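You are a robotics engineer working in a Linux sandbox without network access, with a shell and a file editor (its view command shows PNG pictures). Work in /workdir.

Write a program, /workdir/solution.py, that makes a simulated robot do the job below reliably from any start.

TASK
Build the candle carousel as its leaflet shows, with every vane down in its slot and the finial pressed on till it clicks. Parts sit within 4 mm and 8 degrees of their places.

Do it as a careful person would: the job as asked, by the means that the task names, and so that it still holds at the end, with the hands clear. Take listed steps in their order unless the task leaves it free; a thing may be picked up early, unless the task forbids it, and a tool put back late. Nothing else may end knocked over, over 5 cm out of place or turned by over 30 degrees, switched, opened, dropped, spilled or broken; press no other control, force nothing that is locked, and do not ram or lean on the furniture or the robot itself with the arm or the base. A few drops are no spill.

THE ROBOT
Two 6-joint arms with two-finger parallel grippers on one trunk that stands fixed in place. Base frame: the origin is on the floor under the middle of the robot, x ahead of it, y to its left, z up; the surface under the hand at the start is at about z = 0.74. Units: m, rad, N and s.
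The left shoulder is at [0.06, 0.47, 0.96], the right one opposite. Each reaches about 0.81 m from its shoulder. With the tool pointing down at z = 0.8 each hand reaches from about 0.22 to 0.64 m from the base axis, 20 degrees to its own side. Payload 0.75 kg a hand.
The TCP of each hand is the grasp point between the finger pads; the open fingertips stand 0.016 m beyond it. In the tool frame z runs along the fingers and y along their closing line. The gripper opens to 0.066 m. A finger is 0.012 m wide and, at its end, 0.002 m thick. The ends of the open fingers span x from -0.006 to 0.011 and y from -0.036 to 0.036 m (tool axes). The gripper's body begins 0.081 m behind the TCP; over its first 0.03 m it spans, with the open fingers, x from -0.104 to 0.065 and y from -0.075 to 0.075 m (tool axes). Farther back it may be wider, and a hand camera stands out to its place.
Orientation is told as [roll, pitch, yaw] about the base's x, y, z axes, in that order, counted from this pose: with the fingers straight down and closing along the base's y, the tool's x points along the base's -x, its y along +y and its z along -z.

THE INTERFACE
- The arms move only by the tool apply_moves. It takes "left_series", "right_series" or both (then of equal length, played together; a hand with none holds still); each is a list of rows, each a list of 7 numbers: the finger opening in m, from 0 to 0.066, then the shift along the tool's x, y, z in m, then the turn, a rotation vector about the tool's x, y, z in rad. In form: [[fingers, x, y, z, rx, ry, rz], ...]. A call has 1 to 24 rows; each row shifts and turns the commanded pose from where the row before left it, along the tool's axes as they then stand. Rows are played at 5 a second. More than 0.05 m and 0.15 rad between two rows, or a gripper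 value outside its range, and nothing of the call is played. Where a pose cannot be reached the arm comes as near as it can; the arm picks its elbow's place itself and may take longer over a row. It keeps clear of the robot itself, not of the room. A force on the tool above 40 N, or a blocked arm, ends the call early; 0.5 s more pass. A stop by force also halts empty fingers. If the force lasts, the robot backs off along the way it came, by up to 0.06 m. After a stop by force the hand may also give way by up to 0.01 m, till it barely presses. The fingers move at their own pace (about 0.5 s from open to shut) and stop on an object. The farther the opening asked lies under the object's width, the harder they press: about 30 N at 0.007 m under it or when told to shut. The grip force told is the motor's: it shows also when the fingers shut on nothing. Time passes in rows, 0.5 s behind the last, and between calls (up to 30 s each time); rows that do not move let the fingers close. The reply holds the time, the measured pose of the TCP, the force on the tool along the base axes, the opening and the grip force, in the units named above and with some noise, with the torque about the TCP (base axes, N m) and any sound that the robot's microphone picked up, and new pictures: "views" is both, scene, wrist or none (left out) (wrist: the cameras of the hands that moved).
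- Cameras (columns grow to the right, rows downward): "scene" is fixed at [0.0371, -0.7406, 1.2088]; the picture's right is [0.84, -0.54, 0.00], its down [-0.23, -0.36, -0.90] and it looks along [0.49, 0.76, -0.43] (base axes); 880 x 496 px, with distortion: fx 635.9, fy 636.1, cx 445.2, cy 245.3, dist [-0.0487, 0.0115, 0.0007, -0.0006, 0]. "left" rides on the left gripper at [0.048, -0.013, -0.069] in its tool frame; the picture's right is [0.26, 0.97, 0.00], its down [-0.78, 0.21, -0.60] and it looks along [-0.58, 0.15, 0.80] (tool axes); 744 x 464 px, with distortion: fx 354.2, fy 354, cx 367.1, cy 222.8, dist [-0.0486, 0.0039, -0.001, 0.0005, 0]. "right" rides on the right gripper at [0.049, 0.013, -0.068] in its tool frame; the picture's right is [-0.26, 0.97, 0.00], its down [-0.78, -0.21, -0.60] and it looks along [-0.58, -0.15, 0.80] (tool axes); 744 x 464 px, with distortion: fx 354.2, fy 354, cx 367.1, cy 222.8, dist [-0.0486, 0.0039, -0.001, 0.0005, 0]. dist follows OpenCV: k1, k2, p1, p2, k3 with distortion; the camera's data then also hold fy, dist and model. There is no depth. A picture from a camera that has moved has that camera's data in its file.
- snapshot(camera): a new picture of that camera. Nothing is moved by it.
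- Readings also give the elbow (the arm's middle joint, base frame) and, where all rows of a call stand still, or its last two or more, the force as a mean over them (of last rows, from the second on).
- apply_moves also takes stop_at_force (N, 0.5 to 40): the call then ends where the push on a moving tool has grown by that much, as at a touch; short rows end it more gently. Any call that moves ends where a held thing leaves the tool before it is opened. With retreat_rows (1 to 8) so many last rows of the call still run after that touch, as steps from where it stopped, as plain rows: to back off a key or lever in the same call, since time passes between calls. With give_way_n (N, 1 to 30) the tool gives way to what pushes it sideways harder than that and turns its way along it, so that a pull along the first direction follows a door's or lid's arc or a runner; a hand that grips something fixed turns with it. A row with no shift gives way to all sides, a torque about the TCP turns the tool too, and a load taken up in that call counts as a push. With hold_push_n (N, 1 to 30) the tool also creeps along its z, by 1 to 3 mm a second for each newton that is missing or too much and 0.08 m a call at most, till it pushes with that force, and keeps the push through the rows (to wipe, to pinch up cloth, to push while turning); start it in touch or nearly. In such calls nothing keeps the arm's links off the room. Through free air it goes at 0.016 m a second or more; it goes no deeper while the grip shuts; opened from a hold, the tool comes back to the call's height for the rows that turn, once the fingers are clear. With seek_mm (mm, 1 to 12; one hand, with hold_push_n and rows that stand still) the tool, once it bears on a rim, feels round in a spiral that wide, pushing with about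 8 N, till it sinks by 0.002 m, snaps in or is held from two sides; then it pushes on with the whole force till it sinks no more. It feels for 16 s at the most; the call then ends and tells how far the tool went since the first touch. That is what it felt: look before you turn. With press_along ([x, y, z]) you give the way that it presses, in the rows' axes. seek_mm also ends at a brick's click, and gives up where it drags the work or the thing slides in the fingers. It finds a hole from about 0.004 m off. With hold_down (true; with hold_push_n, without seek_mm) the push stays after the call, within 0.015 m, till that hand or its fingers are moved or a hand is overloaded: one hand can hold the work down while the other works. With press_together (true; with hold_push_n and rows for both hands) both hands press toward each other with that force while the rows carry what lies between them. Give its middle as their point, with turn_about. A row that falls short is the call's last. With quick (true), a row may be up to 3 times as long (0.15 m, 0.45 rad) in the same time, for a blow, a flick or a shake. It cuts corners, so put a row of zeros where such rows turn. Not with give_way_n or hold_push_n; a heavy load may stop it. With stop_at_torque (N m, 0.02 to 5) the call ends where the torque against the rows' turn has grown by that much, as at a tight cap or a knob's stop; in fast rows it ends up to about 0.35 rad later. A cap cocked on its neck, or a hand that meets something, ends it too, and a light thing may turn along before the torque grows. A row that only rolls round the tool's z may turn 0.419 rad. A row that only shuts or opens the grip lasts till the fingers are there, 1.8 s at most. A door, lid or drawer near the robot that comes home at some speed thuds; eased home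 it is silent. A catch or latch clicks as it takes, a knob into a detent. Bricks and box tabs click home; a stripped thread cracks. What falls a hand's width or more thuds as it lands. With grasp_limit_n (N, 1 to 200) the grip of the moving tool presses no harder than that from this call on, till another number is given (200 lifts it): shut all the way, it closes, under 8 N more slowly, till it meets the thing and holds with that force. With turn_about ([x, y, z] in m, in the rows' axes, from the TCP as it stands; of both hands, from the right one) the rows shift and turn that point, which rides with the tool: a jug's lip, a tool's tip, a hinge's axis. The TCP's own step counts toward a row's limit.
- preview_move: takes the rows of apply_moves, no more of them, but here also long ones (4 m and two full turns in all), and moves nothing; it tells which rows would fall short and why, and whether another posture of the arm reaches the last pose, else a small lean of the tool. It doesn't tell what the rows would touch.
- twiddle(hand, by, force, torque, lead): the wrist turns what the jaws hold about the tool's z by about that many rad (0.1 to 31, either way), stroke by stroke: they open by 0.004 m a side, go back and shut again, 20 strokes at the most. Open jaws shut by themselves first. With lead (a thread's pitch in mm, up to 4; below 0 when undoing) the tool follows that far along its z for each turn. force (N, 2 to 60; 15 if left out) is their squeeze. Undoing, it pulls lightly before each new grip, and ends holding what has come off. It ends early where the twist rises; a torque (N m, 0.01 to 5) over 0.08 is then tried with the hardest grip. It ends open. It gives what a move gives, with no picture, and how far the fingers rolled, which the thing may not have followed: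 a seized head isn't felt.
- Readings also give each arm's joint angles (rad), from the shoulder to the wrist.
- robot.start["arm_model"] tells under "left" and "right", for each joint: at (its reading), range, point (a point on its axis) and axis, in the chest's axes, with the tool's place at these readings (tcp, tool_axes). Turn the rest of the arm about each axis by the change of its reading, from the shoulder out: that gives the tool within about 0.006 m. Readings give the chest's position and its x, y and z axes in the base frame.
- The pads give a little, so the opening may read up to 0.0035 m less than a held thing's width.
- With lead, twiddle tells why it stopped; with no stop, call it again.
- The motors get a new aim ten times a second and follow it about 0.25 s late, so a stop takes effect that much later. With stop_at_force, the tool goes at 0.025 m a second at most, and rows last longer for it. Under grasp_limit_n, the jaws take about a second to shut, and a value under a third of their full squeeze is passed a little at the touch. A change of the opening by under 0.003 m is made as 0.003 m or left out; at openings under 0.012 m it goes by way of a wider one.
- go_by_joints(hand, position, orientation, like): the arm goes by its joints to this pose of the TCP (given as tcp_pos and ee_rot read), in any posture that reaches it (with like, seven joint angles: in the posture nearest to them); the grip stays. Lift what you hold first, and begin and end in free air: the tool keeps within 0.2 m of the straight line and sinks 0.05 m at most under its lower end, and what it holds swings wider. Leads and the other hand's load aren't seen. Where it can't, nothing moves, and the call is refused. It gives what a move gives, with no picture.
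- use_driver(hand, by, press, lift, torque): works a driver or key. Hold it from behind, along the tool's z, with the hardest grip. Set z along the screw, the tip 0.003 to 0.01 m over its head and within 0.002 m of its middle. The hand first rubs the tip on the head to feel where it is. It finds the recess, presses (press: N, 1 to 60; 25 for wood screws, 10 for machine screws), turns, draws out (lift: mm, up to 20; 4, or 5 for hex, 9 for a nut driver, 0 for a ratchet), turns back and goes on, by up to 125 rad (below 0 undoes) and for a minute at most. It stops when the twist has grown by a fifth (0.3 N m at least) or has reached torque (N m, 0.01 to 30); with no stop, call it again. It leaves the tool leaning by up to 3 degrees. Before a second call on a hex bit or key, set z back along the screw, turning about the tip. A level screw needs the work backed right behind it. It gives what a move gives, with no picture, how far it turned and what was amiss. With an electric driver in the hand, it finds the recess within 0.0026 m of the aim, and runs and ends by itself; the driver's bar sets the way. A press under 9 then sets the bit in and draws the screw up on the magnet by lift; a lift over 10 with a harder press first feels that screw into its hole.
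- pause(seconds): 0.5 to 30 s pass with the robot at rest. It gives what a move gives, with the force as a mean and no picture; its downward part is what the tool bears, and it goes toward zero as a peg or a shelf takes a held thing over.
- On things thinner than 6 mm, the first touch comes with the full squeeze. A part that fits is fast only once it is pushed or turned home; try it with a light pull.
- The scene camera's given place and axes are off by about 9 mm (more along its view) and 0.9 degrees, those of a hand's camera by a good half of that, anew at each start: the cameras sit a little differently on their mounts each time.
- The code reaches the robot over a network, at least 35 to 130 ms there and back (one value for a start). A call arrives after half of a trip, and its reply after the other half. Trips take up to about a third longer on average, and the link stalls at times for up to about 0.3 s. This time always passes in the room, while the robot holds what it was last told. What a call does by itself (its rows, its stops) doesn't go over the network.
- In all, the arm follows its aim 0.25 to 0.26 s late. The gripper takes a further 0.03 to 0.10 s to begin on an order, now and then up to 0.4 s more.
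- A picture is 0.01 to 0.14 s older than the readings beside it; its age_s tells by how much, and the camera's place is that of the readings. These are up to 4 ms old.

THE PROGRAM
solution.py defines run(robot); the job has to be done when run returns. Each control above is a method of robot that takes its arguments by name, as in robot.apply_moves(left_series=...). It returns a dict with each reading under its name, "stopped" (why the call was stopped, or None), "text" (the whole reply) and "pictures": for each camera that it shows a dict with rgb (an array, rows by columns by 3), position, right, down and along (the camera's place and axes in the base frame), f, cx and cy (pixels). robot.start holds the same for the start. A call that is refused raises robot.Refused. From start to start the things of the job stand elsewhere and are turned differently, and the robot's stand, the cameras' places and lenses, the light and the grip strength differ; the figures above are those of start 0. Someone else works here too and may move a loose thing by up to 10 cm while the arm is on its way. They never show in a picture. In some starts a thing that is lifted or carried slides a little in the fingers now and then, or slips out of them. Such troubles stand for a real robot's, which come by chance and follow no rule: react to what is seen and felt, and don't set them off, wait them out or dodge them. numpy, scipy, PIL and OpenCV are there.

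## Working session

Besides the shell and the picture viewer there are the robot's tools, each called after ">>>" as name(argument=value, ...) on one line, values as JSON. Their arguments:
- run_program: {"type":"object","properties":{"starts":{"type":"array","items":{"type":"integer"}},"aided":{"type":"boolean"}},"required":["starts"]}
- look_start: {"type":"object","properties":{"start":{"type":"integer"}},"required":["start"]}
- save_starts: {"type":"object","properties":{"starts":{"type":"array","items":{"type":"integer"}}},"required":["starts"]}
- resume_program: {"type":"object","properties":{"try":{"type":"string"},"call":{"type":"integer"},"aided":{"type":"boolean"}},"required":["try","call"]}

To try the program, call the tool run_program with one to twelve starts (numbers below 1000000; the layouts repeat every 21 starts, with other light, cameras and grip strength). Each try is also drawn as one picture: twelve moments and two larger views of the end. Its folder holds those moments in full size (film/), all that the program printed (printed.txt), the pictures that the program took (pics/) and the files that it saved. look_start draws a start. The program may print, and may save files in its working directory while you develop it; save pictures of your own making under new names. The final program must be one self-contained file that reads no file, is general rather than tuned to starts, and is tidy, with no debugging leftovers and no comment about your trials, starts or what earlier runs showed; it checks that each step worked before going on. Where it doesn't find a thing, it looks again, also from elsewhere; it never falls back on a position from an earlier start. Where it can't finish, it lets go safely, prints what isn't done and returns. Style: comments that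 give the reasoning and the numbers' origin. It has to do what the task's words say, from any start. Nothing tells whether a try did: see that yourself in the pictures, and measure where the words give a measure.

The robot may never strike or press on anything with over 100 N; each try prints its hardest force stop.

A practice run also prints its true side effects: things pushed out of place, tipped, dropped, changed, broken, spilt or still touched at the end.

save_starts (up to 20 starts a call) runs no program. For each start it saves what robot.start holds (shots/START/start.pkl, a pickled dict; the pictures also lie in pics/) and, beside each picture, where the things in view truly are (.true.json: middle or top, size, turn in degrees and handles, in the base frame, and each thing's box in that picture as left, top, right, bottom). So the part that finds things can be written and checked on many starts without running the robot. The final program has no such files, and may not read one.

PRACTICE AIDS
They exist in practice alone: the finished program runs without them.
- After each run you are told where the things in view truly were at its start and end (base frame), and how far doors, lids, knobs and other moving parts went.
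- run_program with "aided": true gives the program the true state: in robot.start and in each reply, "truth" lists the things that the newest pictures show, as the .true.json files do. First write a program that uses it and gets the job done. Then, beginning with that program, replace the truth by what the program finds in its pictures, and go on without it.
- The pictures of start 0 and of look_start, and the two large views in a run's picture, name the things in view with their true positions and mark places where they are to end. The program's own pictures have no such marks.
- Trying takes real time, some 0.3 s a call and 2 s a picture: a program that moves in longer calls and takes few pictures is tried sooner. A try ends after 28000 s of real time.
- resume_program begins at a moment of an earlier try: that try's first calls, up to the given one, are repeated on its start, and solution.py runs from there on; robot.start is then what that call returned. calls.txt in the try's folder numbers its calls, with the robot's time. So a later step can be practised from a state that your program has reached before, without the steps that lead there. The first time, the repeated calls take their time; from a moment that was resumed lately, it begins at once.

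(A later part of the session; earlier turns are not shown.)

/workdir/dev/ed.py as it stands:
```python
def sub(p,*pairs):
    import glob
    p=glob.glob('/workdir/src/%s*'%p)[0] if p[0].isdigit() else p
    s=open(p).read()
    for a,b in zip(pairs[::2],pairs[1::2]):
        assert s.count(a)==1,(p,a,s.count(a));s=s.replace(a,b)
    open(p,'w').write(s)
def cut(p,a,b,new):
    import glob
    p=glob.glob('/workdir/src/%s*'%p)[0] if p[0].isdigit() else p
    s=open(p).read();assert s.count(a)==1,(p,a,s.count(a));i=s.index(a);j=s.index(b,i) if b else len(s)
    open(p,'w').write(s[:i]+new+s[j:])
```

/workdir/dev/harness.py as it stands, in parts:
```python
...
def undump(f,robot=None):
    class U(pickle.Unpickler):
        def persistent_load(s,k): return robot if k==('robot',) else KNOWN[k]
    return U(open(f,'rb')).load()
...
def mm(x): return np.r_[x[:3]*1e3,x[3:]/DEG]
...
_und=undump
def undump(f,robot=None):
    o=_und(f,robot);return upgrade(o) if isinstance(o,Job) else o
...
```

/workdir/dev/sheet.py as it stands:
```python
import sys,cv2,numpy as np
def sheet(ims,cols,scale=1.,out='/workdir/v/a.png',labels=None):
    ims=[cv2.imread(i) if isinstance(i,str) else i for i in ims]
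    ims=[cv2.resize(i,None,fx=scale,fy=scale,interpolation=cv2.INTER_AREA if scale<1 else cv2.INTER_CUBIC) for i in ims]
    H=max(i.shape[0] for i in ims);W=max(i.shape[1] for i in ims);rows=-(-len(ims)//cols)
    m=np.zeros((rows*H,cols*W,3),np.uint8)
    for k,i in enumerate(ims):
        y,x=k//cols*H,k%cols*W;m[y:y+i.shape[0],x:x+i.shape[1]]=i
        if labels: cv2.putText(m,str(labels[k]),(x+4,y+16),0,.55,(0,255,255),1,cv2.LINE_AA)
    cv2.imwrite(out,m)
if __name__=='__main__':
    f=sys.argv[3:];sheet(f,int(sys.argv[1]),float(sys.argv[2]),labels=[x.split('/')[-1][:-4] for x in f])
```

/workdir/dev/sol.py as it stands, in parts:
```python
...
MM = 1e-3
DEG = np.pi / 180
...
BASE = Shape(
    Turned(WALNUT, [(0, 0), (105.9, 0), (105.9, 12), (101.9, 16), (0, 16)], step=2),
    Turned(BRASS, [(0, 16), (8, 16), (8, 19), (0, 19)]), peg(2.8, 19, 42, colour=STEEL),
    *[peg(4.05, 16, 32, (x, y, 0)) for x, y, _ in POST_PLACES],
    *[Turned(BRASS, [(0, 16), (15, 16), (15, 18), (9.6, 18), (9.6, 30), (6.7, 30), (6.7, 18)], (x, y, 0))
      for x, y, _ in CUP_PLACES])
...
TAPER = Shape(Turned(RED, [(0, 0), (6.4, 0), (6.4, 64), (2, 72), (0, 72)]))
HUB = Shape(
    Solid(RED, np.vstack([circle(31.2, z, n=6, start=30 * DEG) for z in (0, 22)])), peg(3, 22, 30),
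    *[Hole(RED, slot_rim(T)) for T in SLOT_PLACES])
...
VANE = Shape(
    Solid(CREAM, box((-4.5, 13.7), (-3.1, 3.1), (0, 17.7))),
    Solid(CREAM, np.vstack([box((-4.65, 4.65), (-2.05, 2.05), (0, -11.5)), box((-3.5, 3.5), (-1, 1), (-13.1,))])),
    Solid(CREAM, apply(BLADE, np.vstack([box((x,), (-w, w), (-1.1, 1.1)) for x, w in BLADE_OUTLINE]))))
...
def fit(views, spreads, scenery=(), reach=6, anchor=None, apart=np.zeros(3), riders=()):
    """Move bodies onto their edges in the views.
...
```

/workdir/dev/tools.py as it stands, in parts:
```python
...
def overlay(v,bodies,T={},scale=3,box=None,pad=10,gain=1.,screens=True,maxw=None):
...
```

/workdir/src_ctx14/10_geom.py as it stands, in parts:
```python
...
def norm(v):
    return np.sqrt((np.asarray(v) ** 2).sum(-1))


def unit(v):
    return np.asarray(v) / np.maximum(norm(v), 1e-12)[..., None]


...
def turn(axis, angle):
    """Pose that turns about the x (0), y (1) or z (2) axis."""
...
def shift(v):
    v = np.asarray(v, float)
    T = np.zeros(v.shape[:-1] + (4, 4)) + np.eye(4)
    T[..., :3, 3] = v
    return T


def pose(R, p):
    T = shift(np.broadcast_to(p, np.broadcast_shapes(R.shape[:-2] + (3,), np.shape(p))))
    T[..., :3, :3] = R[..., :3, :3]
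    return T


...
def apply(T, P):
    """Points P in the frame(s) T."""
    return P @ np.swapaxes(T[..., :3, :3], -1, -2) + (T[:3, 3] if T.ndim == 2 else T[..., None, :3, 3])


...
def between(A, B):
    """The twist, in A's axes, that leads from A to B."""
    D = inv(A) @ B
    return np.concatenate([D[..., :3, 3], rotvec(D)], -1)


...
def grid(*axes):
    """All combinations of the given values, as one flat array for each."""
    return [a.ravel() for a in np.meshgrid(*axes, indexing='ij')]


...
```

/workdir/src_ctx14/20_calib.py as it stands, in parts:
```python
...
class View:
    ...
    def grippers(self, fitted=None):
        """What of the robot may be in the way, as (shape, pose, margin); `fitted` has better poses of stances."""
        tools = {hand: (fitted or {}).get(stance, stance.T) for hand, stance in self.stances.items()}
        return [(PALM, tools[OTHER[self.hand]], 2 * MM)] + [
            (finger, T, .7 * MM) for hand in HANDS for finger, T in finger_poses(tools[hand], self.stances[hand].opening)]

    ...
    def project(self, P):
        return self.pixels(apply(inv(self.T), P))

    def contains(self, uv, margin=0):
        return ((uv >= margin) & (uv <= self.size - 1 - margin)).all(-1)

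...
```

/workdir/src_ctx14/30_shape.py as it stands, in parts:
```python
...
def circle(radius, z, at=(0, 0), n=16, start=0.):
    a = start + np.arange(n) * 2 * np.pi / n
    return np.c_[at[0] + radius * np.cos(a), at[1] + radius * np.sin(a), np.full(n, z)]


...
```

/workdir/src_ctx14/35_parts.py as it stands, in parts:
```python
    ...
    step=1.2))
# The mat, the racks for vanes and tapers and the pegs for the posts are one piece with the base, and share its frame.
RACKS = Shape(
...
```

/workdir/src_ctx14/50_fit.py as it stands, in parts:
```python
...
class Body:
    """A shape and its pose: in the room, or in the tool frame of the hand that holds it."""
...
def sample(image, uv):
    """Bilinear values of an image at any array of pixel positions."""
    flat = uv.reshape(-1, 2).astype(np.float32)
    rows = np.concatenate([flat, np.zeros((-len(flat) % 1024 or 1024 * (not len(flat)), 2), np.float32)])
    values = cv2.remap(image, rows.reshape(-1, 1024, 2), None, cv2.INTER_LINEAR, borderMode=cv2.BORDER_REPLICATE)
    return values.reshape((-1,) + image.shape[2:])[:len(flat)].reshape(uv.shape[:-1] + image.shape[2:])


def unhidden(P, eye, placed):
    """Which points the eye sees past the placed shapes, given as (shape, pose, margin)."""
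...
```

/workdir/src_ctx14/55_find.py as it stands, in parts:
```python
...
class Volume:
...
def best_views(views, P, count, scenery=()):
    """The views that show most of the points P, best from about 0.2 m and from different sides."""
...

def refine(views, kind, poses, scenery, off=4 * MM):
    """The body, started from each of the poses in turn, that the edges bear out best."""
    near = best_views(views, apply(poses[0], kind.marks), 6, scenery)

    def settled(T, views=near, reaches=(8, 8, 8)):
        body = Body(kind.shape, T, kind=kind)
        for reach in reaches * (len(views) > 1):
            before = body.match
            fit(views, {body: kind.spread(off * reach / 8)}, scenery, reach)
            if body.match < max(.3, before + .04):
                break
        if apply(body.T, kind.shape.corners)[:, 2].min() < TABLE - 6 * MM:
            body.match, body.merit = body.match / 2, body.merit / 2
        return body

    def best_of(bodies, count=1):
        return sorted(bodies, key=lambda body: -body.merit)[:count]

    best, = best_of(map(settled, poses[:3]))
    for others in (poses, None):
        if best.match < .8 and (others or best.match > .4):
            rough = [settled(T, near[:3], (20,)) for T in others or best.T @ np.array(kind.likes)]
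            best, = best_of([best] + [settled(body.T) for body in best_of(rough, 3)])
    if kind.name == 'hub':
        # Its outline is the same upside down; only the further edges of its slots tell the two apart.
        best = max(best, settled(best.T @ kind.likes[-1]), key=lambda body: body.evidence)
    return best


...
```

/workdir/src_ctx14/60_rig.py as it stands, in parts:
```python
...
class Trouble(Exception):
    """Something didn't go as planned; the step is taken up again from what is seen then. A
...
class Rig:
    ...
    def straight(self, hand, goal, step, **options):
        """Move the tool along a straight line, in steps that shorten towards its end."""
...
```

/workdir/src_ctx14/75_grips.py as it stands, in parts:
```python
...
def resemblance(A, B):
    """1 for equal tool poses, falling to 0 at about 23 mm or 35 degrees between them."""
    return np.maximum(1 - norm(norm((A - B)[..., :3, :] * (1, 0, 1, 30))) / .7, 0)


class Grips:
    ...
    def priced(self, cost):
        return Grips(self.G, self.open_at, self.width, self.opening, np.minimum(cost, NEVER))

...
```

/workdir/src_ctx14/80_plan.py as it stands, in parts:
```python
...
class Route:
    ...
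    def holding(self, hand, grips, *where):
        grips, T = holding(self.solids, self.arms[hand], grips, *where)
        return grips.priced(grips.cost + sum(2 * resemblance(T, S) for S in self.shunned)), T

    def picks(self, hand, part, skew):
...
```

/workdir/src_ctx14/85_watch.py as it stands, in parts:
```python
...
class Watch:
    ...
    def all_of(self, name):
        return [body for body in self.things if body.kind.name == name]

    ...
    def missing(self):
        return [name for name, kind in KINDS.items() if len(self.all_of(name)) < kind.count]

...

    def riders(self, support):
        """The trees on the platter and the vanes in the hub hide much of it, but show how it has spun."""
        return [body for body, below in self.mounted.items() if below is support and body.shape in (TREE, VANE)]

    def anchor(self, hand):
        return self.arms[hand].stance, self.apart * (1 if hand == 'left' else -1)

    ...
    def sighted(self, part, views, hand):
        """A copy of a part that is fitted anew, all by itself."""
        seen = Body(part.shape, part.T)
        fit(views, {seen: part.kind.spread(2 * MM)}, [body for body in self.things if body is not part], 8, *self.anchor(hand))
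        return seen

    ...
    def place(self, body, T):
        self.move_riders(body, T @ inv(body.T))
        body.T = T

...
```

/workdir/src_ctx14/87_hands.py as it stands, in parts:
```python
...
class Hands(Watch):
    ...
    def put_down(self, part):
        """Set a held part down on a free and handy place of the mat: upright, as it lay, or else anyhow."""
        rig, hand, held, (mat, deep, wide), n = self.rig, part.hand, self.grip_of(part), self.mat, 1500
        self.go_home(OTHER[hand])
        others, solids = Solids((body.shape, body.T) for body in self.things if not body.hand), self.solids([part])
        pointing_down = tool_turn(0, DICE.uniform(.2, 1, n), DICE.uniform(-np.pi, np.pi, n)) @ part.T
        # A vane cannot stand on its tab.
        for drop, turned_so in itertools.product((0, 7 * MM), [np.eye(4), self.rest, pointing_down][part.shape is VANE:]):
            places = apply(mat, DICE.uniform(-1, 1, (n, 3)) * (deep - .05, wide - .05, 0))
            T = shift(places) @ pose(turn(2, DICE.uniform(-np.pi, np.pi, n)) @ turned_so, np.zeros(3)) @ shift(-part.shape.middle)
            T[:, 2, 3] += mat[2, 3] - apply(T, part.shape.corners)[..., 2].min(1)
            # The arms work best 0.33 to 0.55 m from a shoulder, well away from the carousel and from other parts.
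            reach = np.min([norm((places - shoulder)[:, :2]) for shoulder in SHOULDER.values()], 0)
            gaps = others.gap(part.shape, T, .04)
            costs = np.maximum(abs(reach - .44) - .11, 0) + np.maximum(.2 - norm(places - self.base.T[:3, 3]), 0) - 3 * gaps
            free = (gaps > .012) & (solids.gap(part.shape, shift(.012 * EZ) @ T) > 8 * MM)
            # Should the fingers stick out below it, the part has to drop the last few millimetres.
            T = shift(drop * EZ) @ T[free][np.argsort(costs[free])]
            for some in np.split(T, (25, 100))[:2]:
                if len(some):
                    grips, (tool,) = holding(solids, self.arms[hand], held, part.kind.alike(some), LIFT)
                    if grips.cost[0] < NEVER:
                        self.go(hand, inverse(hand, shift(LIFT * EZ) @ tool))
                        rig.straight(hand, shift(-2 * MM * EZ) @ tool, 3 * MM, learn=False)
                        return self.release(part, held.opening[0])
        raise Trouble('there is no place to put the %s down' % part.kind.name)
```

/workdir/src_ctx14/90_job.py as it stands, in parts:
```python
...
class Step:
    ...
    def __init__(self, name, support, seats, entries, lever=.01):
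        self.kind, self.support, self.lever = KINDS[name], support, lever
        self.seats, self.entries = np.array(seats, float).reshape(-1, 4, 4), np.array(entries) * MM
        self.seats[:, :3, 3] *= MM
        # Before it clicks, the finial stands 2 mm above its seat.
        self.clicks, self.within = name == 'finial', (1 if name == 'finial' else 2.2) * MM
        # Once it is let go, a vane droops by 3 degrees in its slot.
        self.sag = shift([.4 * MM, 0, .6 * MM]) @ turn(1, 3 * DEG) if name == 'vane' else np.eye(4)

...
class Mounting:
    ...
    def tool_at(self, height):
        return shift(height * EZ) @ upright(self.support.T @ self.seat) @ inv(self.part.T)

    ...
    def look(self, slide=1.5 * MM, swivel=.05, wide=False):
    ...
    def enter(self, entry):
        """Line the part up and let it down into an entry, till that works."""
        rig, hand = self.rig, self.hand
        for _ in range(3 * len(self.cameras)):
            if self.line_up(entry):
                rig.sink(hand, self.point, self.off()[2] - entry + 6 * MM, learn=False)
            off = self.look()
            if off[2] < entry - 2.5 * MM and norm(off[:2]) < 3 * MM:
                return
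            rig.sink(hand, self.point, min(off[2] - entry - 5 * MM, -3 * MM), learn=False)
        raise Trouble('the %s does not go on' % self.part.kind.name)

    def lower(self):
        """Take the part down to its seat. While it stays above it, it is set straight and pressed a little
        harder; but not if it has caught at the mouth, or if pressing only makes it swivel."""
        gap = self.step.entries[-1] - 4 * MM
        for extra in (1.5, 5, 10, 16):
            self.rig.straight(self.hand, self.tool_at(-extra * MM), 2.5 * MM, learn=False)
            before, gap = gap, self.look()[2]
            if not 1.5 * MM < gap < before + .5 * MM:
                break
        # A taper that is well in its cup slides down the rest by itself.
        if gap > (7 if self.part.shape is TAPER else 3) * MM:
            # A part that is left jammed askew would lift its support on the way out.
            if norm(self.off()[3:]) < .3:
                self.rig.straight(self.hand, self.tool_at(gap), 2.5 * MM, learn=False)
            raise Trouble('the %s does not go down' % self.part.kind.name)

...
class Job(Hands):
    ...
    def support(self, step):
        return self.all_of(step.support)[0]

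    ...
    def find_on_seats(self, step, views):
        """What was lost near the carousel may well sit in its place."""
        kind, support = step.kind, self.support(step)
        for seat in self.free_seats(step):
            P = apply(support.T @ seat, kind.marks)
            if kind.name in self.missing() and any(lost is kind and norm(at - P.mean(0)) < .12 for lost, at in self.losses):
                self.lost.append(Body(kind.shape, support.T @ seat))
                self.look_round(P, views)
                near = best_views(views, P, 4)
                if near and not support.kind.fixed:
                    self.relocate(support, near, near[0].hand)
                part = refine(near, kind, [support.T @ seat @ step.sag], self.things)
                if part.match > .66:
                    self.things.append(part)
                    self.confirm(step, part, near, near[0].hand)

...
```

```bash
cd /workdir; grep -n "class View" -A48 src/20_calib.py | head -90; grep -n "def circle" -A8 src/30_shape.py; cat dev/t_kit.py; cat dev/harness.py
```

```text
17:class View:
18-    """A picture of a hand camera, with the stances of both arms at that moment."""
19-
20-    def __init__(self, picture, hand, stances, eyes, gain):
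21-        self.rgb, self.hand, self.stances, self.eyes, self.gain = picture['rgb'], hand, stances, eyes, gain
22-        self.f = np.array([picture['f'], picture['fy']])
23-        self.centre = np.array([picture['cx'], picture['cy']])
24-        self.dist = np.array(picture['dist'])
25-        self.size = np.array(self.rgb.shape[1::-1])
26-
27-    @property
28-    def T(self):
29-        return self.stances[self.hand].T @ self.eyes[self.hand]
30-
31-    @cached_property
32-    def smooth(self):
33-        return np.minimum(cv2.GaussianBlur(np.float32(self.rgb * self.gain), (0, 0), .6) + .5, 255).astype(np.uint8)
34-
35-    def grippers(self, fitted=None):
36-        """What of the robot may be in the way, as (shape, pose, margin); `fitted` has better poses of stances."""
37-        tools = {hand: (fitted or {}).get(stance, stance.T) for hand, stance in self.stances.items()}
38-        return [(PALM, tools[OTHER[self.hand]], 2 * MM)] + [
39-            (finger, T, .7 * MM) for hand in HANDS for finger, T in finger_poses(tools[hand], self.stances[hand].opening)]
40-
41-    def pixels(self, C):
42-        """Pixels of points given in the camera's frame; far off for those out of its view."""
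43-        z = np.maximum(C[..., 2], 1e-4)
44-        x, y = np.clip(C[..., 0] / z, -2, 2), np.clip(C[..., 1] / z, -2, 2)
45-        k1, k2, p1, p2 = self.dist[:4]
46-        r2 = x * x + y * y
47-        scale = 1 + r2 * (k1 + k2 * r2) + 2 * (p1 * y + p2 * x)
48-        return np.stack([x * scale + p2 * r2, y * scale + p1 * r2], -1) * self.f + self.centre
49-
50-    def project(self, P):
51-        return self.pixels(apply(inv(self.T), P))
52-
53-    def contains(self, uv, margin=0):
54-        return ((uv >= margin) & (uv <= self.size - 1 - margin)).all(-1)
55-
56-    def undistorted(self, uv):
57-        K = np.array([[self.f[0], 0, self.centre[0]], [0, self.f[1], self.centre[1]], [0, 0, 1]])
58-        return cv2.undistortPoints(np.asarray(uv, float).reshape(-1, 1, 2), K, self.dist)[:, 0]
59-
60-    def rays(self, uv):
61-        xy = self.undistorted(uv)
62-        return unit(np.c_[xy, np.ones(len(xy))] @ self.T[:3, :3].T)
63-
64-
65-def feature_tracks(views):
108:def circle(radius, z, at=(0, 0), n=16, start=0.):
109-    a = start + np.arange(n) * 2 * np.pi / n
110-    return np.c_[at[0] + radius * np.cos(a), at[1] + radius * np.sin(a), np.full(n, z)]
111-
112-
113-class Shape:
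114-    """A rigid thing made of pieces. These are given in millimetres, and kept in metres."""
115-
116-    def __init__(self, *pieces, feelers=256):
from harness import *
import harness
harness.R=type('R',(),dict(n=0,t=0));os.makedirs('/tmp/k%d'%os.getpid());os.chdir('/tmp/k%d'%os.getpid())
Watch.look_round=lambda *a,**k:None;harness.dump=lambda *a:None
if os.environ.get('OLD'): sol.TONES=sol.TONES[:10];sol.COLOUR_TABLE=sol.colour_table()
for run in sys.argv[1:]:
    d='/workdir/runs/%s/'%run
    views=regain(undump(sorted(glob.glob(d+'d_*'))[0])[0]);old=_o=harness._und(sorted(glob.glob(d+'ck_*'))[0])
    w=Watch.__new__(Watch);w.rig=old.rig;w.arms=old.arms;w.things=[];w.mounted={};w.lost=[];w.losses=[];w.base=None;w.mat=shift([.49, 0, TABLE + 8 * MM]), .29, .52
    t=time.time();w.find_kit(views)
    far=[(b.kind.name,(b.middle*1e3).round(),round(float(b.match),2),round(float(b.T[2,2]),2)) for b in w.things[2:] if min([norm(b.middle-o.middle) for o in old.things if o.kind is b.kind]+[1])>.004]
    print(run,'t %.0f'%(time.time()-t),'n',len(w.things),w.missing(),'vanes',' '.join('%.0f'%(100*b.match) for b in w.all_of('vane')),'least %.2f'%min(b.match for b in w.things if b.kind.name!='vane'),far,flush=True)
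"""Development wrapper: logs, checkpoints, stored views."""
import os;os.environ['OMP_NUM_THREADS']=os.environ['OPENBLAS_NUM_THREADS']='1'
import sys,time,pickle,traceback,glob,io
sys.path.insert(0,'/workdir/dev')
import sol
from sol import *
np.set_printoptions(precision=1,suppress=True,linewidth=220)
KNOWN={('kind',n):k for n,k in KINDS.items()};KNOWN.update({('shape',n):k.shape for n,k in KINDS.items()})
for n_,sh_ in (('vane rack',Shape(Solid(ORANGE, box((-12, 12), (-90, 90), (0, 16)), 2))),('taper rack',Shape(Solid(ORANGE, box((-15, 15), (-95, 95), (0, 14)), 2)))):
    KNOWN['shape',n_]=sh_;KNOWN['kind',n_]=Kind(n_,sh_,1,2,fixed=True)
IDS={id(v):k for k,v in KNOWN.items()}
class Rec:
    def __init__(s,robot,n=0): s._r=robot;s.start=robot.start;s.Refused=robot.Refused;s.n=n;s.t=robot.start.get('t',0);s.truth=None
    def __getattr__(s,k):
        def f(**kw):
            s.n+=1;r=getattr(s._r,k)(**kw);s.t=r.get('t',s.t)
            if r.get('truth'): s.truth=r['truth']
            t=r.get('text','');x=[l for l in t.splitlines() if any(w in l.lower() for w in('sound','heard','click','thud','short','left the tool'))]
            if r.get('stopped') or x: log('   !',k,r.get('stopped'),x)
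            return r
        return f
class P(pickle.Pickler):
    def persistent_id(s,o): return ('robot',) if isinstance(o,Rec) else IDS.get(id(o))
def dump(o,f):
    with open(f,'wb') as h: P(h).dump(o)
def undump(f,robot=None):
    class U(pickle.Unpickler):
        def persistent_load(s,k): return robot if k==('robot',) else KNOWN[k]
    return U(open(f,'rb')).load()
def _gs(s):
    d={k:v for k,v in s.__dict__.items() if k!='smooth'};d['rgb']=cv2.imencode('.png',d['rgb'])[1];return d
def _ss(s,d):
    s.__dict__.update(d)
    if s.rgb.ndim<3: s.rgb=cv2.imdecode(s.rgb,1)
View.__getstate__=_gs;View.__setstate__=_ss
R=None;LOG=None
def log(*a,show=False):
    global LOG
    if LOG is None: LOG=open('log.txt','w')
    print('%4d %4.0f'%(R.n,R.t) if R else '',*a,file=LOG,flush=True)
    if show: print('%d %.0f'%(R.n,R.t),*a,flush=True)
def mm(x): return np.r_[x[:3]*1e3,x[3:]/DEG]
def wrapm(cls,name):
    def deco(f):
        orig=getattr(cls,name);setattr(cls,name,lambda self,*a,**k:f(orig,self,*a,**k))
    return deco
STATE={'m':0}
@wrapm(Watch,'measure')
def _(orig,s,views,spreads,hand,*a,**k):
    b0={b:b.T for b in spreads};STATE['m']+=1;nm='m_%04d.pkl'%R.n
    P_=orig(s,views,spreads,hand,*a,**k)
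    o=' '.join('%s %.2f/%d %s'%(b.kind.name,b.match,b.points,mm(between(T,b.T))) for b,T in b0.items())
    if len(b0)>1:
        X=[b.pose(s.rig.stances) for b in b0];o=o[:0]+' '.join('%s %.2f/%d d%.1f'%(b.kind.name,b.match,b.points,norm(between(T,b.T)[:3])*1e3) for b,T in b0.items())+' rel %s'%mm(between(X[1],X[0]))
    st=[mm(between(x.T,T))[:3] for x,T in P_.items() if isinstance(x,Stance) and x is not s.arms[hand].stance]
    log('   fit',hand[0],len(views),o,*st)
    dump((views,list(spreads),s.things,{x:T for x,T in P_.items() if isinstance(x,Stance)},b0,spreads),nm);return P_
@wrapm(Rig,'settle')
def _(orig,s,hand,goal,point,*a,**k):
    n=R.n;r=orig(s,hand,goal,point,*a,**k);log('   settle',hand[0],R.n-n,'%.2f'%(r*1e3),(apply(s.tool(hand),point)-apply(goal,point))*1e3);return r
@wrapm(Rig,'sink')
def _(orig,s,hand,point,depth,**k):
    p=apply(s.tool(hand),point);orig(s,hand,point,depth,**k);log('   sink %.1f'%(depth*1e3),(apply(s.tool(hand),point)-p)*1e3,'F',np.array(s.reply[hand+'_ft_force']))
@wrapm(Rig,'straight')
def _(orig,s,hand,goal,*a,**k):
    orig(s,hand,goal,*a,**k);log('   straight',hand[0],(s.tool(hand)-goal)[:3,3]*1e3,'F',np.array(s.reply[hand+'_ft_force']),'o %.1f'%(s.reply[hand+'_opening']*1e3))
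@wrapm(Rig,'fingers')
def _(orig,s,hand,o,**k):
    r=orig(s,hand,o,**k);log('   fingers',hand[0],'%.1f->%.1f'%(o*1e3,r*1e3),s.reply[hand+'_grasp_force']);return r
@wrapm(Hands,'pick')
def _(orig,s,part,hand,grip,T):
    log(' pick',part.kind.name,hand,part.T[:3,3]*1e3,'up',part.T[2,:3],'w %.1f cost %.1f tilt %.0f skew %.0f'%(grip.width[0]*1e3,grip.cost[0],np.arccos(-T[2,2])/DEG,norm(between(grip.G[0],grip.open_at[0])[3:])/DEG),'at',apply(grip.G[0],PADS)*1e3);return orig(s,part,hand,grip,T)
@wrapm(Hands,'hand_over')
def _(orig,s,part,T,held,taken):
    checkpoint(s);log(' handover',part.hand,T[:3,3]*1e3,'w %.1f'%(taken.width[0]*1e3),'at',apply(taken.G[0],PADS)*1e3);return orig(s,part,T,held,taken)
@wrapm(Mounting,'run')
def _(orig,s):
    checkpoint(s.job);log(' mount',s.part.kind.name,s.hand,s.seat[:3,3]*1e3,'tilt %.0f'%(np.arccos(-s.tool_at(0)[2,2])/DEG));return orig(s)
@wrapm(Job,'confirm')
def _(orig,s,step,part,*a):
    seats=s.free_seats(step);r=orig(s,step,part,*a);T=inv(s.support(step).T)@part.T;log(' mounted' if r else ' NOT mounted',part.kind.name,mm(between(step.nearest(seats,T),T)),'%.2f'%part.match);return r
@wrapm(Job,'recover')
def _(orig,s,t):
    log(traceback.format_exc(limit=-3).replace('/workdir/dev/','')[-420:] if 0 else '',' TROUBLE',t,[f.name for f in traceback.extract_tb(t.__traceback__) if f.name not in('_','<lambda>')][1:]);checkpoint(s,'tr');STATE['t']=STATE.get('t',0)+1
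    if STATE['t']>STATE.get('most',99): raise RuntimeError('enough')
    import contextlib
    with contextlib.redirect_stdout(io.StringIO()): return orig(s,t)
@wrapm(Hands,'put_down')
def _(orig,s,part):
    log(' put down',part.kind.name,part.hand);return orig(s,part)
@wrapm(Watch,'forget')
def _(orig,s,b):
    orig(s,b);log(' forget',b.kind.name,s.lost[-1].middle*1e3)
@wrapm(Job,'bring')
def _(orig,s,*a):
    checkpoint(s);return orig(s,*a)
@wrapm(Watch,'detect')
def _(orig,s,views,P_,least):
    dump((views,s.things,P_,least),'d_%04d.pkl'%R.n);n=len(s.things);orig(s,views,P_,least);log(' detect',len(views),' '.join('%s %.2f'%(b.kind.name[:4],b.match)+(' %s up %.2f'%(b.T[:3,3]*1e3,b.T[2,2]) if n else '') for b in s.things[n:]),'missing',s.missing())
@wrapm(Rig,'press')
def _(orig,s,hand,goal,point,F):
    orig(s,hand,goal,point,F);log('   press',F,'F',np.array(s.reply[hand+'_ft_force']),(s.tool(hand)-goal)[:3,3]*1e3,'snaps',s.snaps)
@wrapm(Job,'inspect')
def _(orig,s):
    checkpoint(s);log(' inspect');return orig(s)
Rig.snaps=0
MOVES=[]
@wrapm(Rig,'follow')
def _(orig,s,paths,**k):
    pre={h:(s.arms[h].stance.q.copy(),s.arms[h].aim.copy(),{w:v.copy() for w,v in s.arms[h].learnt.items()},s.arms[h].aims(p-s.arms[h].offsets)) for h,p in paths.items()}
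    orig(s,paths,**k)
    for h,p in paths.items():
        a=s.arms[h];q0,a0,L,(aims,way)=pre[h]
        MOVES.append(dict(n=R.n,h=h,q0=q0,a0=a0,L=L,aims=np.array(aims),way=way,path=p-a.offsets,q=a.stance.q,aim=a.aim,learn=k.get('learn',True),grip=a.grip))
def checkpoint(job,name='ck'):
    rp=job.rig.reply;job.rig.reply={k:v for k,v in rp.items() if k!='pictures' and k not in HANDS and k!='scene'};dump(job,name+'_%04d.pkl'%R.n);job.rig.reply=rp
def start(robot):
    """-> job, resumed"""
    global R
    if robot.start.get('t',0)>1:
        run,n=open('/workdir/resume.txt').read().split();R=Rec(robot,int(n));job=undump('/workdir/runs/%s/ck_%04d.pkl'%(run,int(n)),R)
        log('resume; tcp diff',[(np.array(robot.start[h+'_tcp_pos'])-job.rig.reply[h+'_tcp_pos'])*1e3 for h in HANDS] if 'left_tcp_pos' in robot.start else '-');return job,True
    R=Rec(robot);return Job(R),False
def guarded(f):
    t=time.process_time()
    try: f()
    except Exception as e: log(traceback.format_exc(limit=-4));log('FAILED',repr(e),show=True)
    pickle.dump(MOVES,open('moves.pkl','wb'));log('cpu %.0f'%(time.process_time()-t),show=True)
def upgrade(job):
    """checkpoints from before context 10"""
    if not hasattr(job,'zones'):
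        job.zones=surroundings(*job.mat,np.zeros((0,3)))[1];job.fetches=6*(len(job.mounted)==1)
    if not job.all_of('racks'):
        job.things=[b for b in job.things if 'rack' not in b.kind.name]+[Body(RACKS,upright(job.base.T),kind=KINDS['racks'])]
    if not hasattr(job,'losses'): job.losses=[(KINDS[[n for n,k in KINDS.items() if k.shape is b.shape][0]],b.middle) for b in job.lost]
    return job
_und=undump
def undump(f,robot=None):
    o=_und(f,robot);return upgrade(o) if isinstance(o,Job) else o
def regain(views):
    """the present gain code on stored views"""
    G={h:[] for h in HANDS}
    for v in views:
        g=G[v.hand];guess=np.median(g,0) if g else finger_gain(v.rgb);x=mat_gain(v.rgb,guess)
        if x is not None: g.append(x)
        v.gain=g[-1] if g else guess;v.__dict__.pop('smooth',None)
    return views
_up=upgrade
def upgrade(job):
    if not hasattr(job,"apart"): job.apart=np.zeros(3)
    if not hasattr(job,"all_handy"): job.all_handy=not job.fetches
    for a in job.arms.values():
        if not hasattr(a,'gains'): a.gains=[a.gain]
    return _up(job)
```

```bash
cd /workdir; cat > /tmp/e.py <<'EOF'
from ed import sub,cut
sub('55','''def refine(views, kind, poses, scenery, off=4 * MM):''','''def turn_slots_up(views, hub, scenery):
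    """A hub's outline is the same upside down; put it the way up in which its slots stand out."""
    def contrast(T):
        P, total = apply(T, circle(17, 22, n=12) * MM), 0.
        for view in views:
            eye, uv = view.T[:3, 3], view.project(P)
            screens = view.grippers() + [(body.shape, body.pose(view.stances), 1 * MM) for body in scenery if body is not hub]
            seen = view.contains(uv, 2) & unhidden(P, eye, screens) & (unit(eye - P) @ T[:3, 2] > .3)
            # A slot is a third darker than the plain spot beside it; light and shade make up to a tenth.
            slot, plain = sample(view.smooth, uv).sum(1).reshape(6, 2).T + 1.
            total += (np.minimum(abs(1 - slot / plain), .4) - .15)[seen.reshape(6, 2).all(1)].sum()
        return total

    hub.T = max(hub.T, hub.T @ hub.kind.likes[-1], key=contrast)


def refine(views, kind, poses, scenery, off=4 * MM):''')
sub('55','''    if kind.name == 'hub':
        # Its outline is the same upside down; only the further edges of its slots tell the two apart.
        best = max(best, settled(best.T @ kind.likes[-1]), key=lambda body: body.evidence)
    return best
''','''    if kind.shape is HUB:
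        turn_slots_up(near, best, scenery)
        best = settled(best.T)
    return best
''')
EOF
PYTHONPATH=dev python /tmp/e.py
cat > dev/t_hub.py <<'EOF'
from harness import *
import harness
def contrast(views,T,scenery):
    P=apply(T,circle(17,22,n=12)*MM);o=[]
    for view in views:
        eye,uv=view.T[:3,3],view.project(P)
        screens=view.grippers()+[(b.shape,b.pose(view.stances),1*MM) for b in scenery]
        seen=view.contains(uv,2)&unhidden(P,eye,screens)&(unit(eye-P)@T[:3,2]>.3)
        slot,plain=sample(view.smooth,uv).sum(1).reshape(6,2).T+1.
        o+=list((np.minimum(abs(1-slot/plain),.4)-.15)[seen.reshape(6,2).all(1)])
    return '%.2f/%d'%(sum(o),len(o))
for d in sorted(glob.glob('/workdir/runs/029_*')+glob.glob('/workdir/runs/030_*')):
    try:
        views=undump(sorted(glob.glob(d+'/d_*'))[0])[0];old=harness._und(sorted(glob.glob(d+'/ck_*'))[0])
    except Exception as e: print(d,e);continue
    if not old.all_of('hub'): print(d,'nohub');continue
    hub=old.all_of('hub')[0];sc=[b for b in old.things if b is not hub]
    T=hub.T if hub.T[2,2]>0 else hub.T@hub.kind.likes[-1]
    near=best_views(views,apply(T,hub.kind.marks),6,sc)
    b=refine(views,hub.kind,[T@hub.kind.likes[-1]],sc)
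    print(d[-11:],'up %.2f'%hub.T[2,2],'slots',contrast(near,T,sc),'plain',contrast(near,T@turn(2,15*DEG),sc),'refined from flip: up %.2f m %.2f'%(b.T[2,2],b.match),flush=True)
EOF
./py dev/t_hub.py
```

```text
029_start42 up 1.00 slots 7.63/34 plain -4.04/34 refined from flip: up 1.00 m 0.97
029_start49 up 0.96 slots 6.42/27 plain -3.05/27 refined from flip: up 0.96 m 0.96
029_start51 up 1.00 slots 8.75/35 plain -4.73/35 refined from flip: up 1.00 m 0.97
029_start53 up 1.00 slots 5.50/22 plain -3.06/23 refined from flip: up 1.00 m 0.98
029_start55 up 1.00 slots 9.00/36 plain -4.48/36 refined from flip: up 1.00 m 0.96
029_start56 up 1.00 slots 9.00/36 plain -4.15/36 refined from flip: up 1.00 m 0.96
029_start57 up 1.00 slots 8.50/34 plain -4.52/34 refined from flip: up 1.00 m 0.95
029_start58 up 1.00 slots 9.00/36 plain -4.46/36 refined from flip: up 1.00 m 0.98
029_start59 up 1.00 slots 6.00/24 plain -3.17/24 refined from flip: up 1.00 m 0.99
029_start60 up 0.98 slots 8.50/34 plain -4.67/34 refined from flip: up 0.98 m 0.97
029_start61 up 1.00 slots 9.00/36 plain -4.72/36 refined from flip: up 1.00 m 0.97
029_start62 up 1.00 slots 9.00/36 plain -4.85/36 refined from flip: up 1.00 m 0.92
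030_start64 up 0.97 slots 8.22/33 plain -3.36/33 refined from flip: up 0.97 m 0.96
030_start65 up -1.00 slots 9.00/36 plain -4.84/36 refined from flip: up 1.00 m 0.98
030_start66 up 1.00 slots 8.50/34 plain -4.39/34 refined from flip: up 1.00 m 0.97
030_start67 up 1.00 slots 9.00/36 plain -4.63/36 refined from flip: up 1.00 m 0.97
030_start68 up 1.00 slots 9.00/36 plain -4.91/36 refined from flip: up 1.00 m 0.97
030_start69 up 1.00 slots 9.00/36 plain -4.45/36 refined from flip: up 1.00 m 0.99
030_start71 up 0.98 slots 7.75/31 plain -3.98/32 refined from flip: up 0.98 m 0.98
030_start72 up 1.00 slots 9.00/36 plain -4.69/36 refined from flip: up 1.00 m 0.95
030_start73 up 1.00 slots 8.50/34 plain -3.10/34 refined from flip: up 1.00 m 0.94
030_start75 up 1.00 slots 9.00/36 plain -3.90/36 refined from flip: up 1.00 m 0.95
030_start76 up 1.00 slots 9.00/36 plain -4.43/36 refined from flip: up 1.00 m 0.92
030_start79 up 1.00 slots 8.50/34 plain -4.20/34 refined from flip: up 1.00 m 0.91
```

```bash
cd /workdir; cat > /tmp/e.py <<'EOF'
from ed import sub,cut
sub('55','A slot is a third darker than the plain spot beside it; light and shade make up to a tenth.','A slot is about half as bright as the plain spot beside it; light and shade make up to a tenth.')
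sub('35','# The mat, the racks for vanes and tapers and the pegs for the posts are one piece with the base, and share its frame.',
 '# The mat is one piece with the racks for vanes and tapers and the pegs for the posts. The base stands at its origin.')
# vane tolerance, lowering
sub('90','''        # Before it clicks, the finial stands 2 mm above its seat.
        self.clicks, self.within = name == 'finial', (1 if name == 'finial' else 2.2) * MM
''','''        # How far above its seat a part may stay. Before it clicks, the finial stands 2 mm high. A vane
        # that binds is better left within the task's 4 mm than pulled out again, which lifts the hub.
        self.clicks, self.within = name == 'finial', {'finial': 1, 'vane': 3.6}.get(name, 2.2) * MM
''')
cut('90','''        gap = self.step.entries[-1] - 4 * MM
''','''            raise Trouble('the %s does not go down' % self.part.kind.name)''','''        least = self.step.entries[-1] - 5 * MM
        for extra in (1.5, 5, 10, 16):
            self.rig.straight(self.hand, self.tool_at(-extra * MM), 2.5 * MM, learn=False)
            off = self.look()
            if not 1.5 * MM < off[2] < least + 1.5 * MM or norm(off[3:5]) * self.step.lever > 8 * MM:
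                break
            least = min(least, off[2])
        # A taper that is well in its cup slides down the rest by itself.
        if off[2] > {TAPER: 7, VANE: 3.4}.get(self.part.shape, 3) * MM:
            # A part that is left jammed askew would lift its support on the way out.
            if norm(off[3:]) < .3:
                self.rig.straight(self.hand, self.tool_at(off[2]), 2.5 * MM, learn=False)
''')
sub('90','''            if off[2] < entry - 2.5 * MM and norm(off[:2]) < 3 * MM:
''','''            # A beam that has caught on one post alone is low enough in its middle, but askew.
            if off[2] < entry - 2.5 * MM and norm(off[:2]) < 3 * MM and norm(off[3:5]) * self.step.lever < 4 * MM:
''')
sub('90','''            if kind.name in self.missing() and any(lost is kind and norm(at - P.mean(0)) < .12 for lost, at in self.losses):
''','''            if kind.name in self.missing() and any(lost is support.kind or lost is kind and norm(at - P.mean(0)) < .12
                                                   for lost, at in self.losses):
''')
sub('80','''        return grips.priced(grips.cost + sum(2 * resemblance(T, S) for S in self.shunned)), T
''','''        times = sum(resemblance(T, S) for S in self.shunned)
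        return grips.priced(grips.cost + times * (1.3 + .7 * times)), T
''')
sub('87','for some in np.split(T, (25, 100))[:2]:','for some in np.split(T, (25, 100)):')
sub('85','''    def riders(self, support):''','''    def follow_base(self, views):
        """Where the views miss the base, someone may have pushed it along with all that stands on it."""
        def fitted(move):
            self.place(base, shift(move) @ known)
            for reach in (24, 10):
                seen = Body(BASE, base.T)
                fit(views, {seen: np.array([reach / 2 * MM, reach / 2 * MM, 1 * MM, .002, .002, .03])},
                    [body for body in self.things if body is not base], reach, *self.anchor(views[0].hand))
                self.place(base, seen.T)
            return seen

        base, known = self.base, self.base.T
        if (seen := self.sighted(base, views, views[0].hand)).points > 60 and seen.match < .3:
            moves = np.stack(grid(*[np.arange(-5, 6) * .02] * 2, [0]), -1)
            seen = max(map(fitted, moves[norm(moves) < .105]), key=lambda body: body.evidence)
            self.place(base, seen.T if seen.evidence > 25 and seen.match > .62 else known)

    def riders(self, support):''')
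EOF
PYTHONPATH=dev python /tmp/e.py; cat dev/ed.py; grep -n "def lower" -A22 src/90_job.py
cat > dev/t_base.py <<'EOF'
from harness import *
import harness
d='/workdir/runs/030_start72/'
views,things,_,_=undump(d+'d_1077.pkl');job=undump(d+'ck_1077.pkl')
T0=job.base.T
print(len(views),T0[:3,3]*1e3,[b.kind.name for b in job.mounted])
for k in range(44,len(views)):
    job.place(job.base,T0);v=views[k]
    s=job.sighted(job.base,[v],v.hand);t=time.time()
    job.follow_base([v]);s2=job.sighted(job.base,[v],v.hand)
    print(k,v.hand[0],'%.2f/%d'%(s.match,s.points),'->',(job.base.T[:3,3]-T0[:3,3])*1e3,'%.2f/%d'%(s2.match,s2.points),'t %.1f'%(time.time()-t),flush=True)
EOF
./py dev/t_base.py
```

```text
def sub(p,*pairs):
    import glob
    p=glob.glob('/workdir/src/%s*'%p)[0] if p[0].isdigit() else p
    s=open(p).read()
    for a,b in zip(pairs[::2],pairs[1::2]):
        assert s.count(a)==1,(p,a,s.count(a));s=s.replace(a,b)
    open(p,'w').write(s)
def cut(p,a,b,new):
    import glob
    p=glob.glob('/workdir/src/%s*'%p)[0] if p[0].isdigit() else p
    s=open(p).read();assert s.count(a)==1,(p,a,s.count(a));i=s.index(a);j=s.index(b,i) if b else len(s)
    open(p,'w').write(s[:i]+new+s[j:])
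119:    def lower(self):
120-        """Take the part down to its seat. While it stays above it, it is set straight and pressed a little
121-        harder; but not if it has caught at the mouth, or if pressing only makes it swivel."""
122-        least = self.step.entries[-1] - 5 * MM
123-        for extra in (1.5, 5, 10, 16):
124-            self.rig.straight(self.hand, self.tool_at(-extra * MM), 2.5 * MM, learn=False)
125-            off = self.look()
126-            if not 1.5 * MM < off[2] < least + 1.5 * MM or norm(off[3:5]) * self.step.lever > 8 * MM:
127-                break
128-            least = min(least, off[2])
129-        # A taper that is well in its cup slides down the rest by itself.
130-        if off[2] > {TAPER: 7, VANE: 3.4}.get(self.part.shape, 3) * MM:
131-            # A part that is left jammed askew would lift its support on the way out.
132-            if norm(off[3:]) < .3:
133-                self.rig.straight(self.hand, self.tool_at(off[2]), 2.5 * MM, learn=False)
134-            raise Trouble('the %s does not go down' % self.part.kind.name)
135-
136-    def press_home(self, snaps):
137-        """Press the part on, a little harder each time, till it is heard to snap. The shaft would give
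138-        way to any side, so the hand keeps over the place where it stood before."""
139-        rig, hand, seat = self.rig, self.hand, upright(self.support.T @ self.seat)
140-        for force in (2, 5, 8, 12, 16, 21, 26, 31):
141-            off = self.off()
76 [483.2  28.8 745.1] ['base', 'platter', 'tree', 'tree', 'tree', 'post', 'post', 'beam', 'taper', 'taper', 'taper', 'taper', 'hub']
44 l 0.49/296 -> [0. 0. 0.] 0.49/296 t 0.0
45 l 1.00/80 -> [0. 0. 0.] 1.00/80 t 0.0
46 l 0.39/17 -> [0. 0. 0.] 0.39/17 t 0.0
47 r 0.00/0 -> [0. 0. 0.] 0.00/0 t 0.0
48 l 0.00/0 -> [0. 0. 0.] 0.00/0 t 0.0
49 r 0.00/0 -> [0. 0. 0.] 0.00/0 t 0.0
50 r 0.54/262 -> [0. 0. 0.] 0.54/262 t 0.0
51 l 0.00/0 -> [0. 0. 0.] 0.00/0 t 0.0
52 l 0.00/0 -> [0. 0. 0.] 0.00/0 t 0.0
53 r 0.00/0 -> [0. 0. 0.] 0.00/0 t 0.0
54 l 0.04/230 -> [0. 0. 0.] 0.04/230 t 4.0
55 l 0.00/0 -> [0. 0. 0.] 0.00/0 t 0.0
56 r 0.00/0 -> [0. 0. 0.] 0.00/0 t 0.0
57 r 0.02/124 -> [0. 0. 0.] 0.02/124 t 1.7
58 l 0.00/0 -> [0. 0. 0.] 0.00/0 t 0.0
59 l 0.00/0 -> [0. 0. 0.] 0.00/0 t 0.0
60 l 0.19/70 -> [0. 0. 0.] 0.19/70 t 2.3
61 l 0.00/0 -> [0. 0. 0.] 0.00/0 t 0.0
62 l 0.00/53 -> [0. 0. 0.] 0.00/53 t 0.0
63 l 0.04/275 -> [0. 0. 0.] 0.04/275 t 4.0
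64 l 0.00/0 -> [0. 0. 0.] 0.00/0 t 0.0
65 r 0.00/0 -> [0. 0. 0.] 0.00/0 t 0.0
66 l 0.18/6 -> [0. 0. 0.] 0.18/6 t 0.0
67 r 0.00/0 -> [0. 0. 0.] 0.00/0 t 0.0
68 r 0.01/104 -> [0. 0. 0.] 0.01/104 t 2.3
69 l 0.00/0 -> [0. 0. 0.] 0.00/0 t 0.0
70 l 0.06/38 -> [0. 0. 0.] 0.06/38 t 0.0
71 l 0.00/2 -> [0. 0. 0.] 0.00/2 t 0.0
72 r 0.00/0 -> [0. 0. 0.] 0.00/0 t 0.0
73 l 0.00/0 -> [0. 0. 0.] 0.00/0 t 0.0
74 l 0.03/86 -> [0. 0. 0.] 0.03/86 t 1.9
75 r 0.00/0 -> [0. 0. 0.] 0.00/0 t 0.0
```

```bash
cd /workdir; cat > dev/t_base2.py <<'EOF'
from harness import *
import harness
d='/workdir/runs/030_start72/'
views,things,_,_=undump(d+'d_1077.pkl');job=undump(d+'ck_1077.pkl')
T0=job.base.T;base=job.base
for ks in ([54],[57],[63],[68],[54,57],[45],[44],[50]):
    vs=[views[k] for k in ks];R_=[]
    moves=np.stack(grid(*[np.arange(-5,6)*.02]*2,[0]),-1)
    for move in moves[norm(moves)<.105]:
        job.place(base,shift(move)@T0)
        for reach in (24,10):
            seen=Body(BASE,base.T)
            fit(vs,{seen:np.array([reach/2*MM,reach/2*MM,1*MM,.002,.002,.03])},[b for b in job.things if b is not base],reach,*job.anchor(vs[0].hand))
            job.place(base,seen.T)
        R_.append(seen)
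    R_.sort(key=lambda b:-b.points*(b.match-.3))
    print(ks,*['%.2f/%d %s'%(b.match,b.points,mm(between(T0,b.T))[[0,1,5]]) for b in R_[:5]],flush=True)
    job.place(base,T0)
EOF
./py dev/t_base2.py; cat dev/showm.py | head -30; grep -n "def overlay" -A22 dev/tools.py
```

```text
[54] 0.39/211 [ 4.1 59.7 -3.4] 0.39/208 [ 4.2 59.7 -1.3] 0.36/224 [ 4.1 59.6 -3.3] 0.36/225 [ 4.1 59.6 -3. ] 0.33/153 [-42.9  30.8   5.2]
[57] 0.94/9 [ 4.  61.5 -0. ] 0.75/8 [-4.3 56.7 -0. ] 0.00/0 [-100.   -20.1    0. ] 0.00/0 [-100.    -0.1    0. ] 0.00/0 [-100.    19.9    0. ]
[63] 0.25/174 [37.7 57.6 -2.3] 0.06/65 [61.3 78.4 -0.9] 0.17/147 [-107.3  -22.9   -3.5] 0.06/78 [82.2 59.5  0.8] 0.04/75 [-96.7  63.4  -7.2]
[68] 0.94/8 [37.1 55.9  0. ] 0.92/8 [35.9 58.3  0. ] 0.76/9 [38.3 53.7  0. ] 1.00/5 [33.  64.4  0. ] 0.60/5 [25.1 81.7 -0. ]
[54, 57] 0.41/220 [ 4.  60.  -4.1] 0.37/223 [ 4.2 59.7 -1.4] 0.36/235 [ 4.1 59.7 -2.9] 0.34/234 [ 4.1 59.8 -3.7] 0.33/153 [-42.9  30.8   5.2]
[45] 0.99/81 [ 0.1  2.3 -0.1] 0.99/80 [ 0.1  2.3 -0.2] 0.99/80 [ 0.1  2.3 -0.2] 0.00/0 [-100.   -20.1    0. ] 0.00/0 [-100.    -0.1    0. ]
[44] 0.51/285 [ 0.5  1.9 -0.1] 0.29/189 [-106.1    8.6   -9. ] 0.27/92 [118.1   0.6  -0.5] 0.29/277 [-1.6  4.2 -0.5] 0.24/71 [ 82.1 -62.    2.1]
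[50] 0.53/262 [ 0.1 -0.1  0.2] 0.32/249 [ 1.8  8.8 -0.8] 0.15/89 [44.1 77.5  0.1] 0.16/107 [ 6.6 79.2  1.8] 0.12/89 [17.3 99.1 -0.2]
from harness import *
from tools import overlay,sheet
def loadm(run,n): return undump('/workdir/runs/%s/m_%04d.pkl'%(run,n))
if __name__=='__main__':
    run=sys.argv[1];ims=[];lab=[];full='f' in sys.argv
    for n in [int(a) for a in sys.argv[2:] if a.isdigit()]:
        views,bodies,things,T,b0,sp=loadm(run,n)
        if len(bodies)>1:
            P=[b.pose(views[0].stances) for b in bodies];print(n,mm(between(P[1],P[0])))
        for v in views:
            b=bodies[0];c=v.project(apply(b.pose(v.stances),np.array([[0,0,0.]])))[0].astype(int);c=np.clip(c,(150,110),(594,354))
            ims.append(overlay(v,bodies,T,1 if full else 2.3,box=[0,0,744,464] if full else [c[0]-150,c[1]-110,c[0]+150,c[1]+110],gain=1.4));lab.append('%d %s'%(n,v.hand))
    sheet(ims,2,labels=lab)
31:def overlay(v,bodies,T={},scale=3,box=None,pad=10,gain=1.,screens=True,maxw=None):
32-    st=v.stances[v.hand];cam=T.get(st,st.T)@v.eyes[v.hand];O=[]
33-    pl=lambda b:(T.get(v.stances[b.hand],v.stances[b.hand].T) if b.hand else np.eye(4))@b.T
34-    for b in bodies: O.append(Outline(v,cam,b.shape,pl(b),(v.grippers()+[(o.shape,pl(o),0) for o in bodies if o is not b])*screens))
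35-    uv=np.vstack([o.uv for o in O]+[np.zeros((0,2))])
36-    if box is None:
37-        if not len(uv): return np.zeros((10,10,3),np.uint8)
38-        box=np.r_[np.maximum(uv.min(0)-pad,0),np.minimum(uv.max(0)+pad,v.size)].astype(int)
39-    if maxw: scale=min(scale,maxw/max(box[2]-box[0],box[3]-box[1]))
40-    im=cv2.resize(v.rgb[box[1]:box[3],box[0]:box[2],::-1],None,fx=scale,fy=scale,interpolation=cv2.INTER_CUBIC)
41-    if gain!=1: im=np.clip(255*(im/255.)**(1/gain),0,255).astype(np.uint8)
42-    for o in O:
43-        for p,b in zip(o.uv,o.border): cv2.circle(im,tuple((((p-box[:2]+.5)*scale-.5)*16).astype(int)),12,(255,0,255) if b else (255,255,0),-1,cv2.LINE_AA,4)
44-    return im
45-def shapefit(make,params,free,sets,rounds=3,sig=None,reach=5,verbose=True):
46-    """sets: list of (views, [bodies], spread). make(params)->Shape"""
47-    p=dict(params)
48-    for it in range(rounds):
49-        sh=make(p);data=[]
50-        for views,bodies,spread in sets:
51-            for b in bodies:b.shape=sh
52-            T,O=fit(views,{b:spread for b in bodies},reach=reach if it==0 else 4)
53-            for (v,b),o in zip(itertools.product(views,bodies),O):
```

```bash
cd /workdir; cat > dev/t_base3.py <<'EOF'
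from harness import *
from tools import overlay,sheet
d='/workdir/runs/030_start72/'
views,things,_,_=undump(d+'d_1077.pkl');job=undump(d+'ck_1077.pkl')
T0=job.base.T;ims=[]
for k,s in ((44,(0.5,1.9)),(50,(0,0)),(54,(4.1,59.7)),(63,(37.7,57.6))):
    job.place(job.base,T0@shift([s[0]*MM,s[1]*MM,0]))
    ims.append(overlay(views[k],[job.base],{},1,box=[0,0,744,464],gain=1.3))
sheet(ims,2)
EOF
./py dev/t_base3.py
```

```text
(no output)
```

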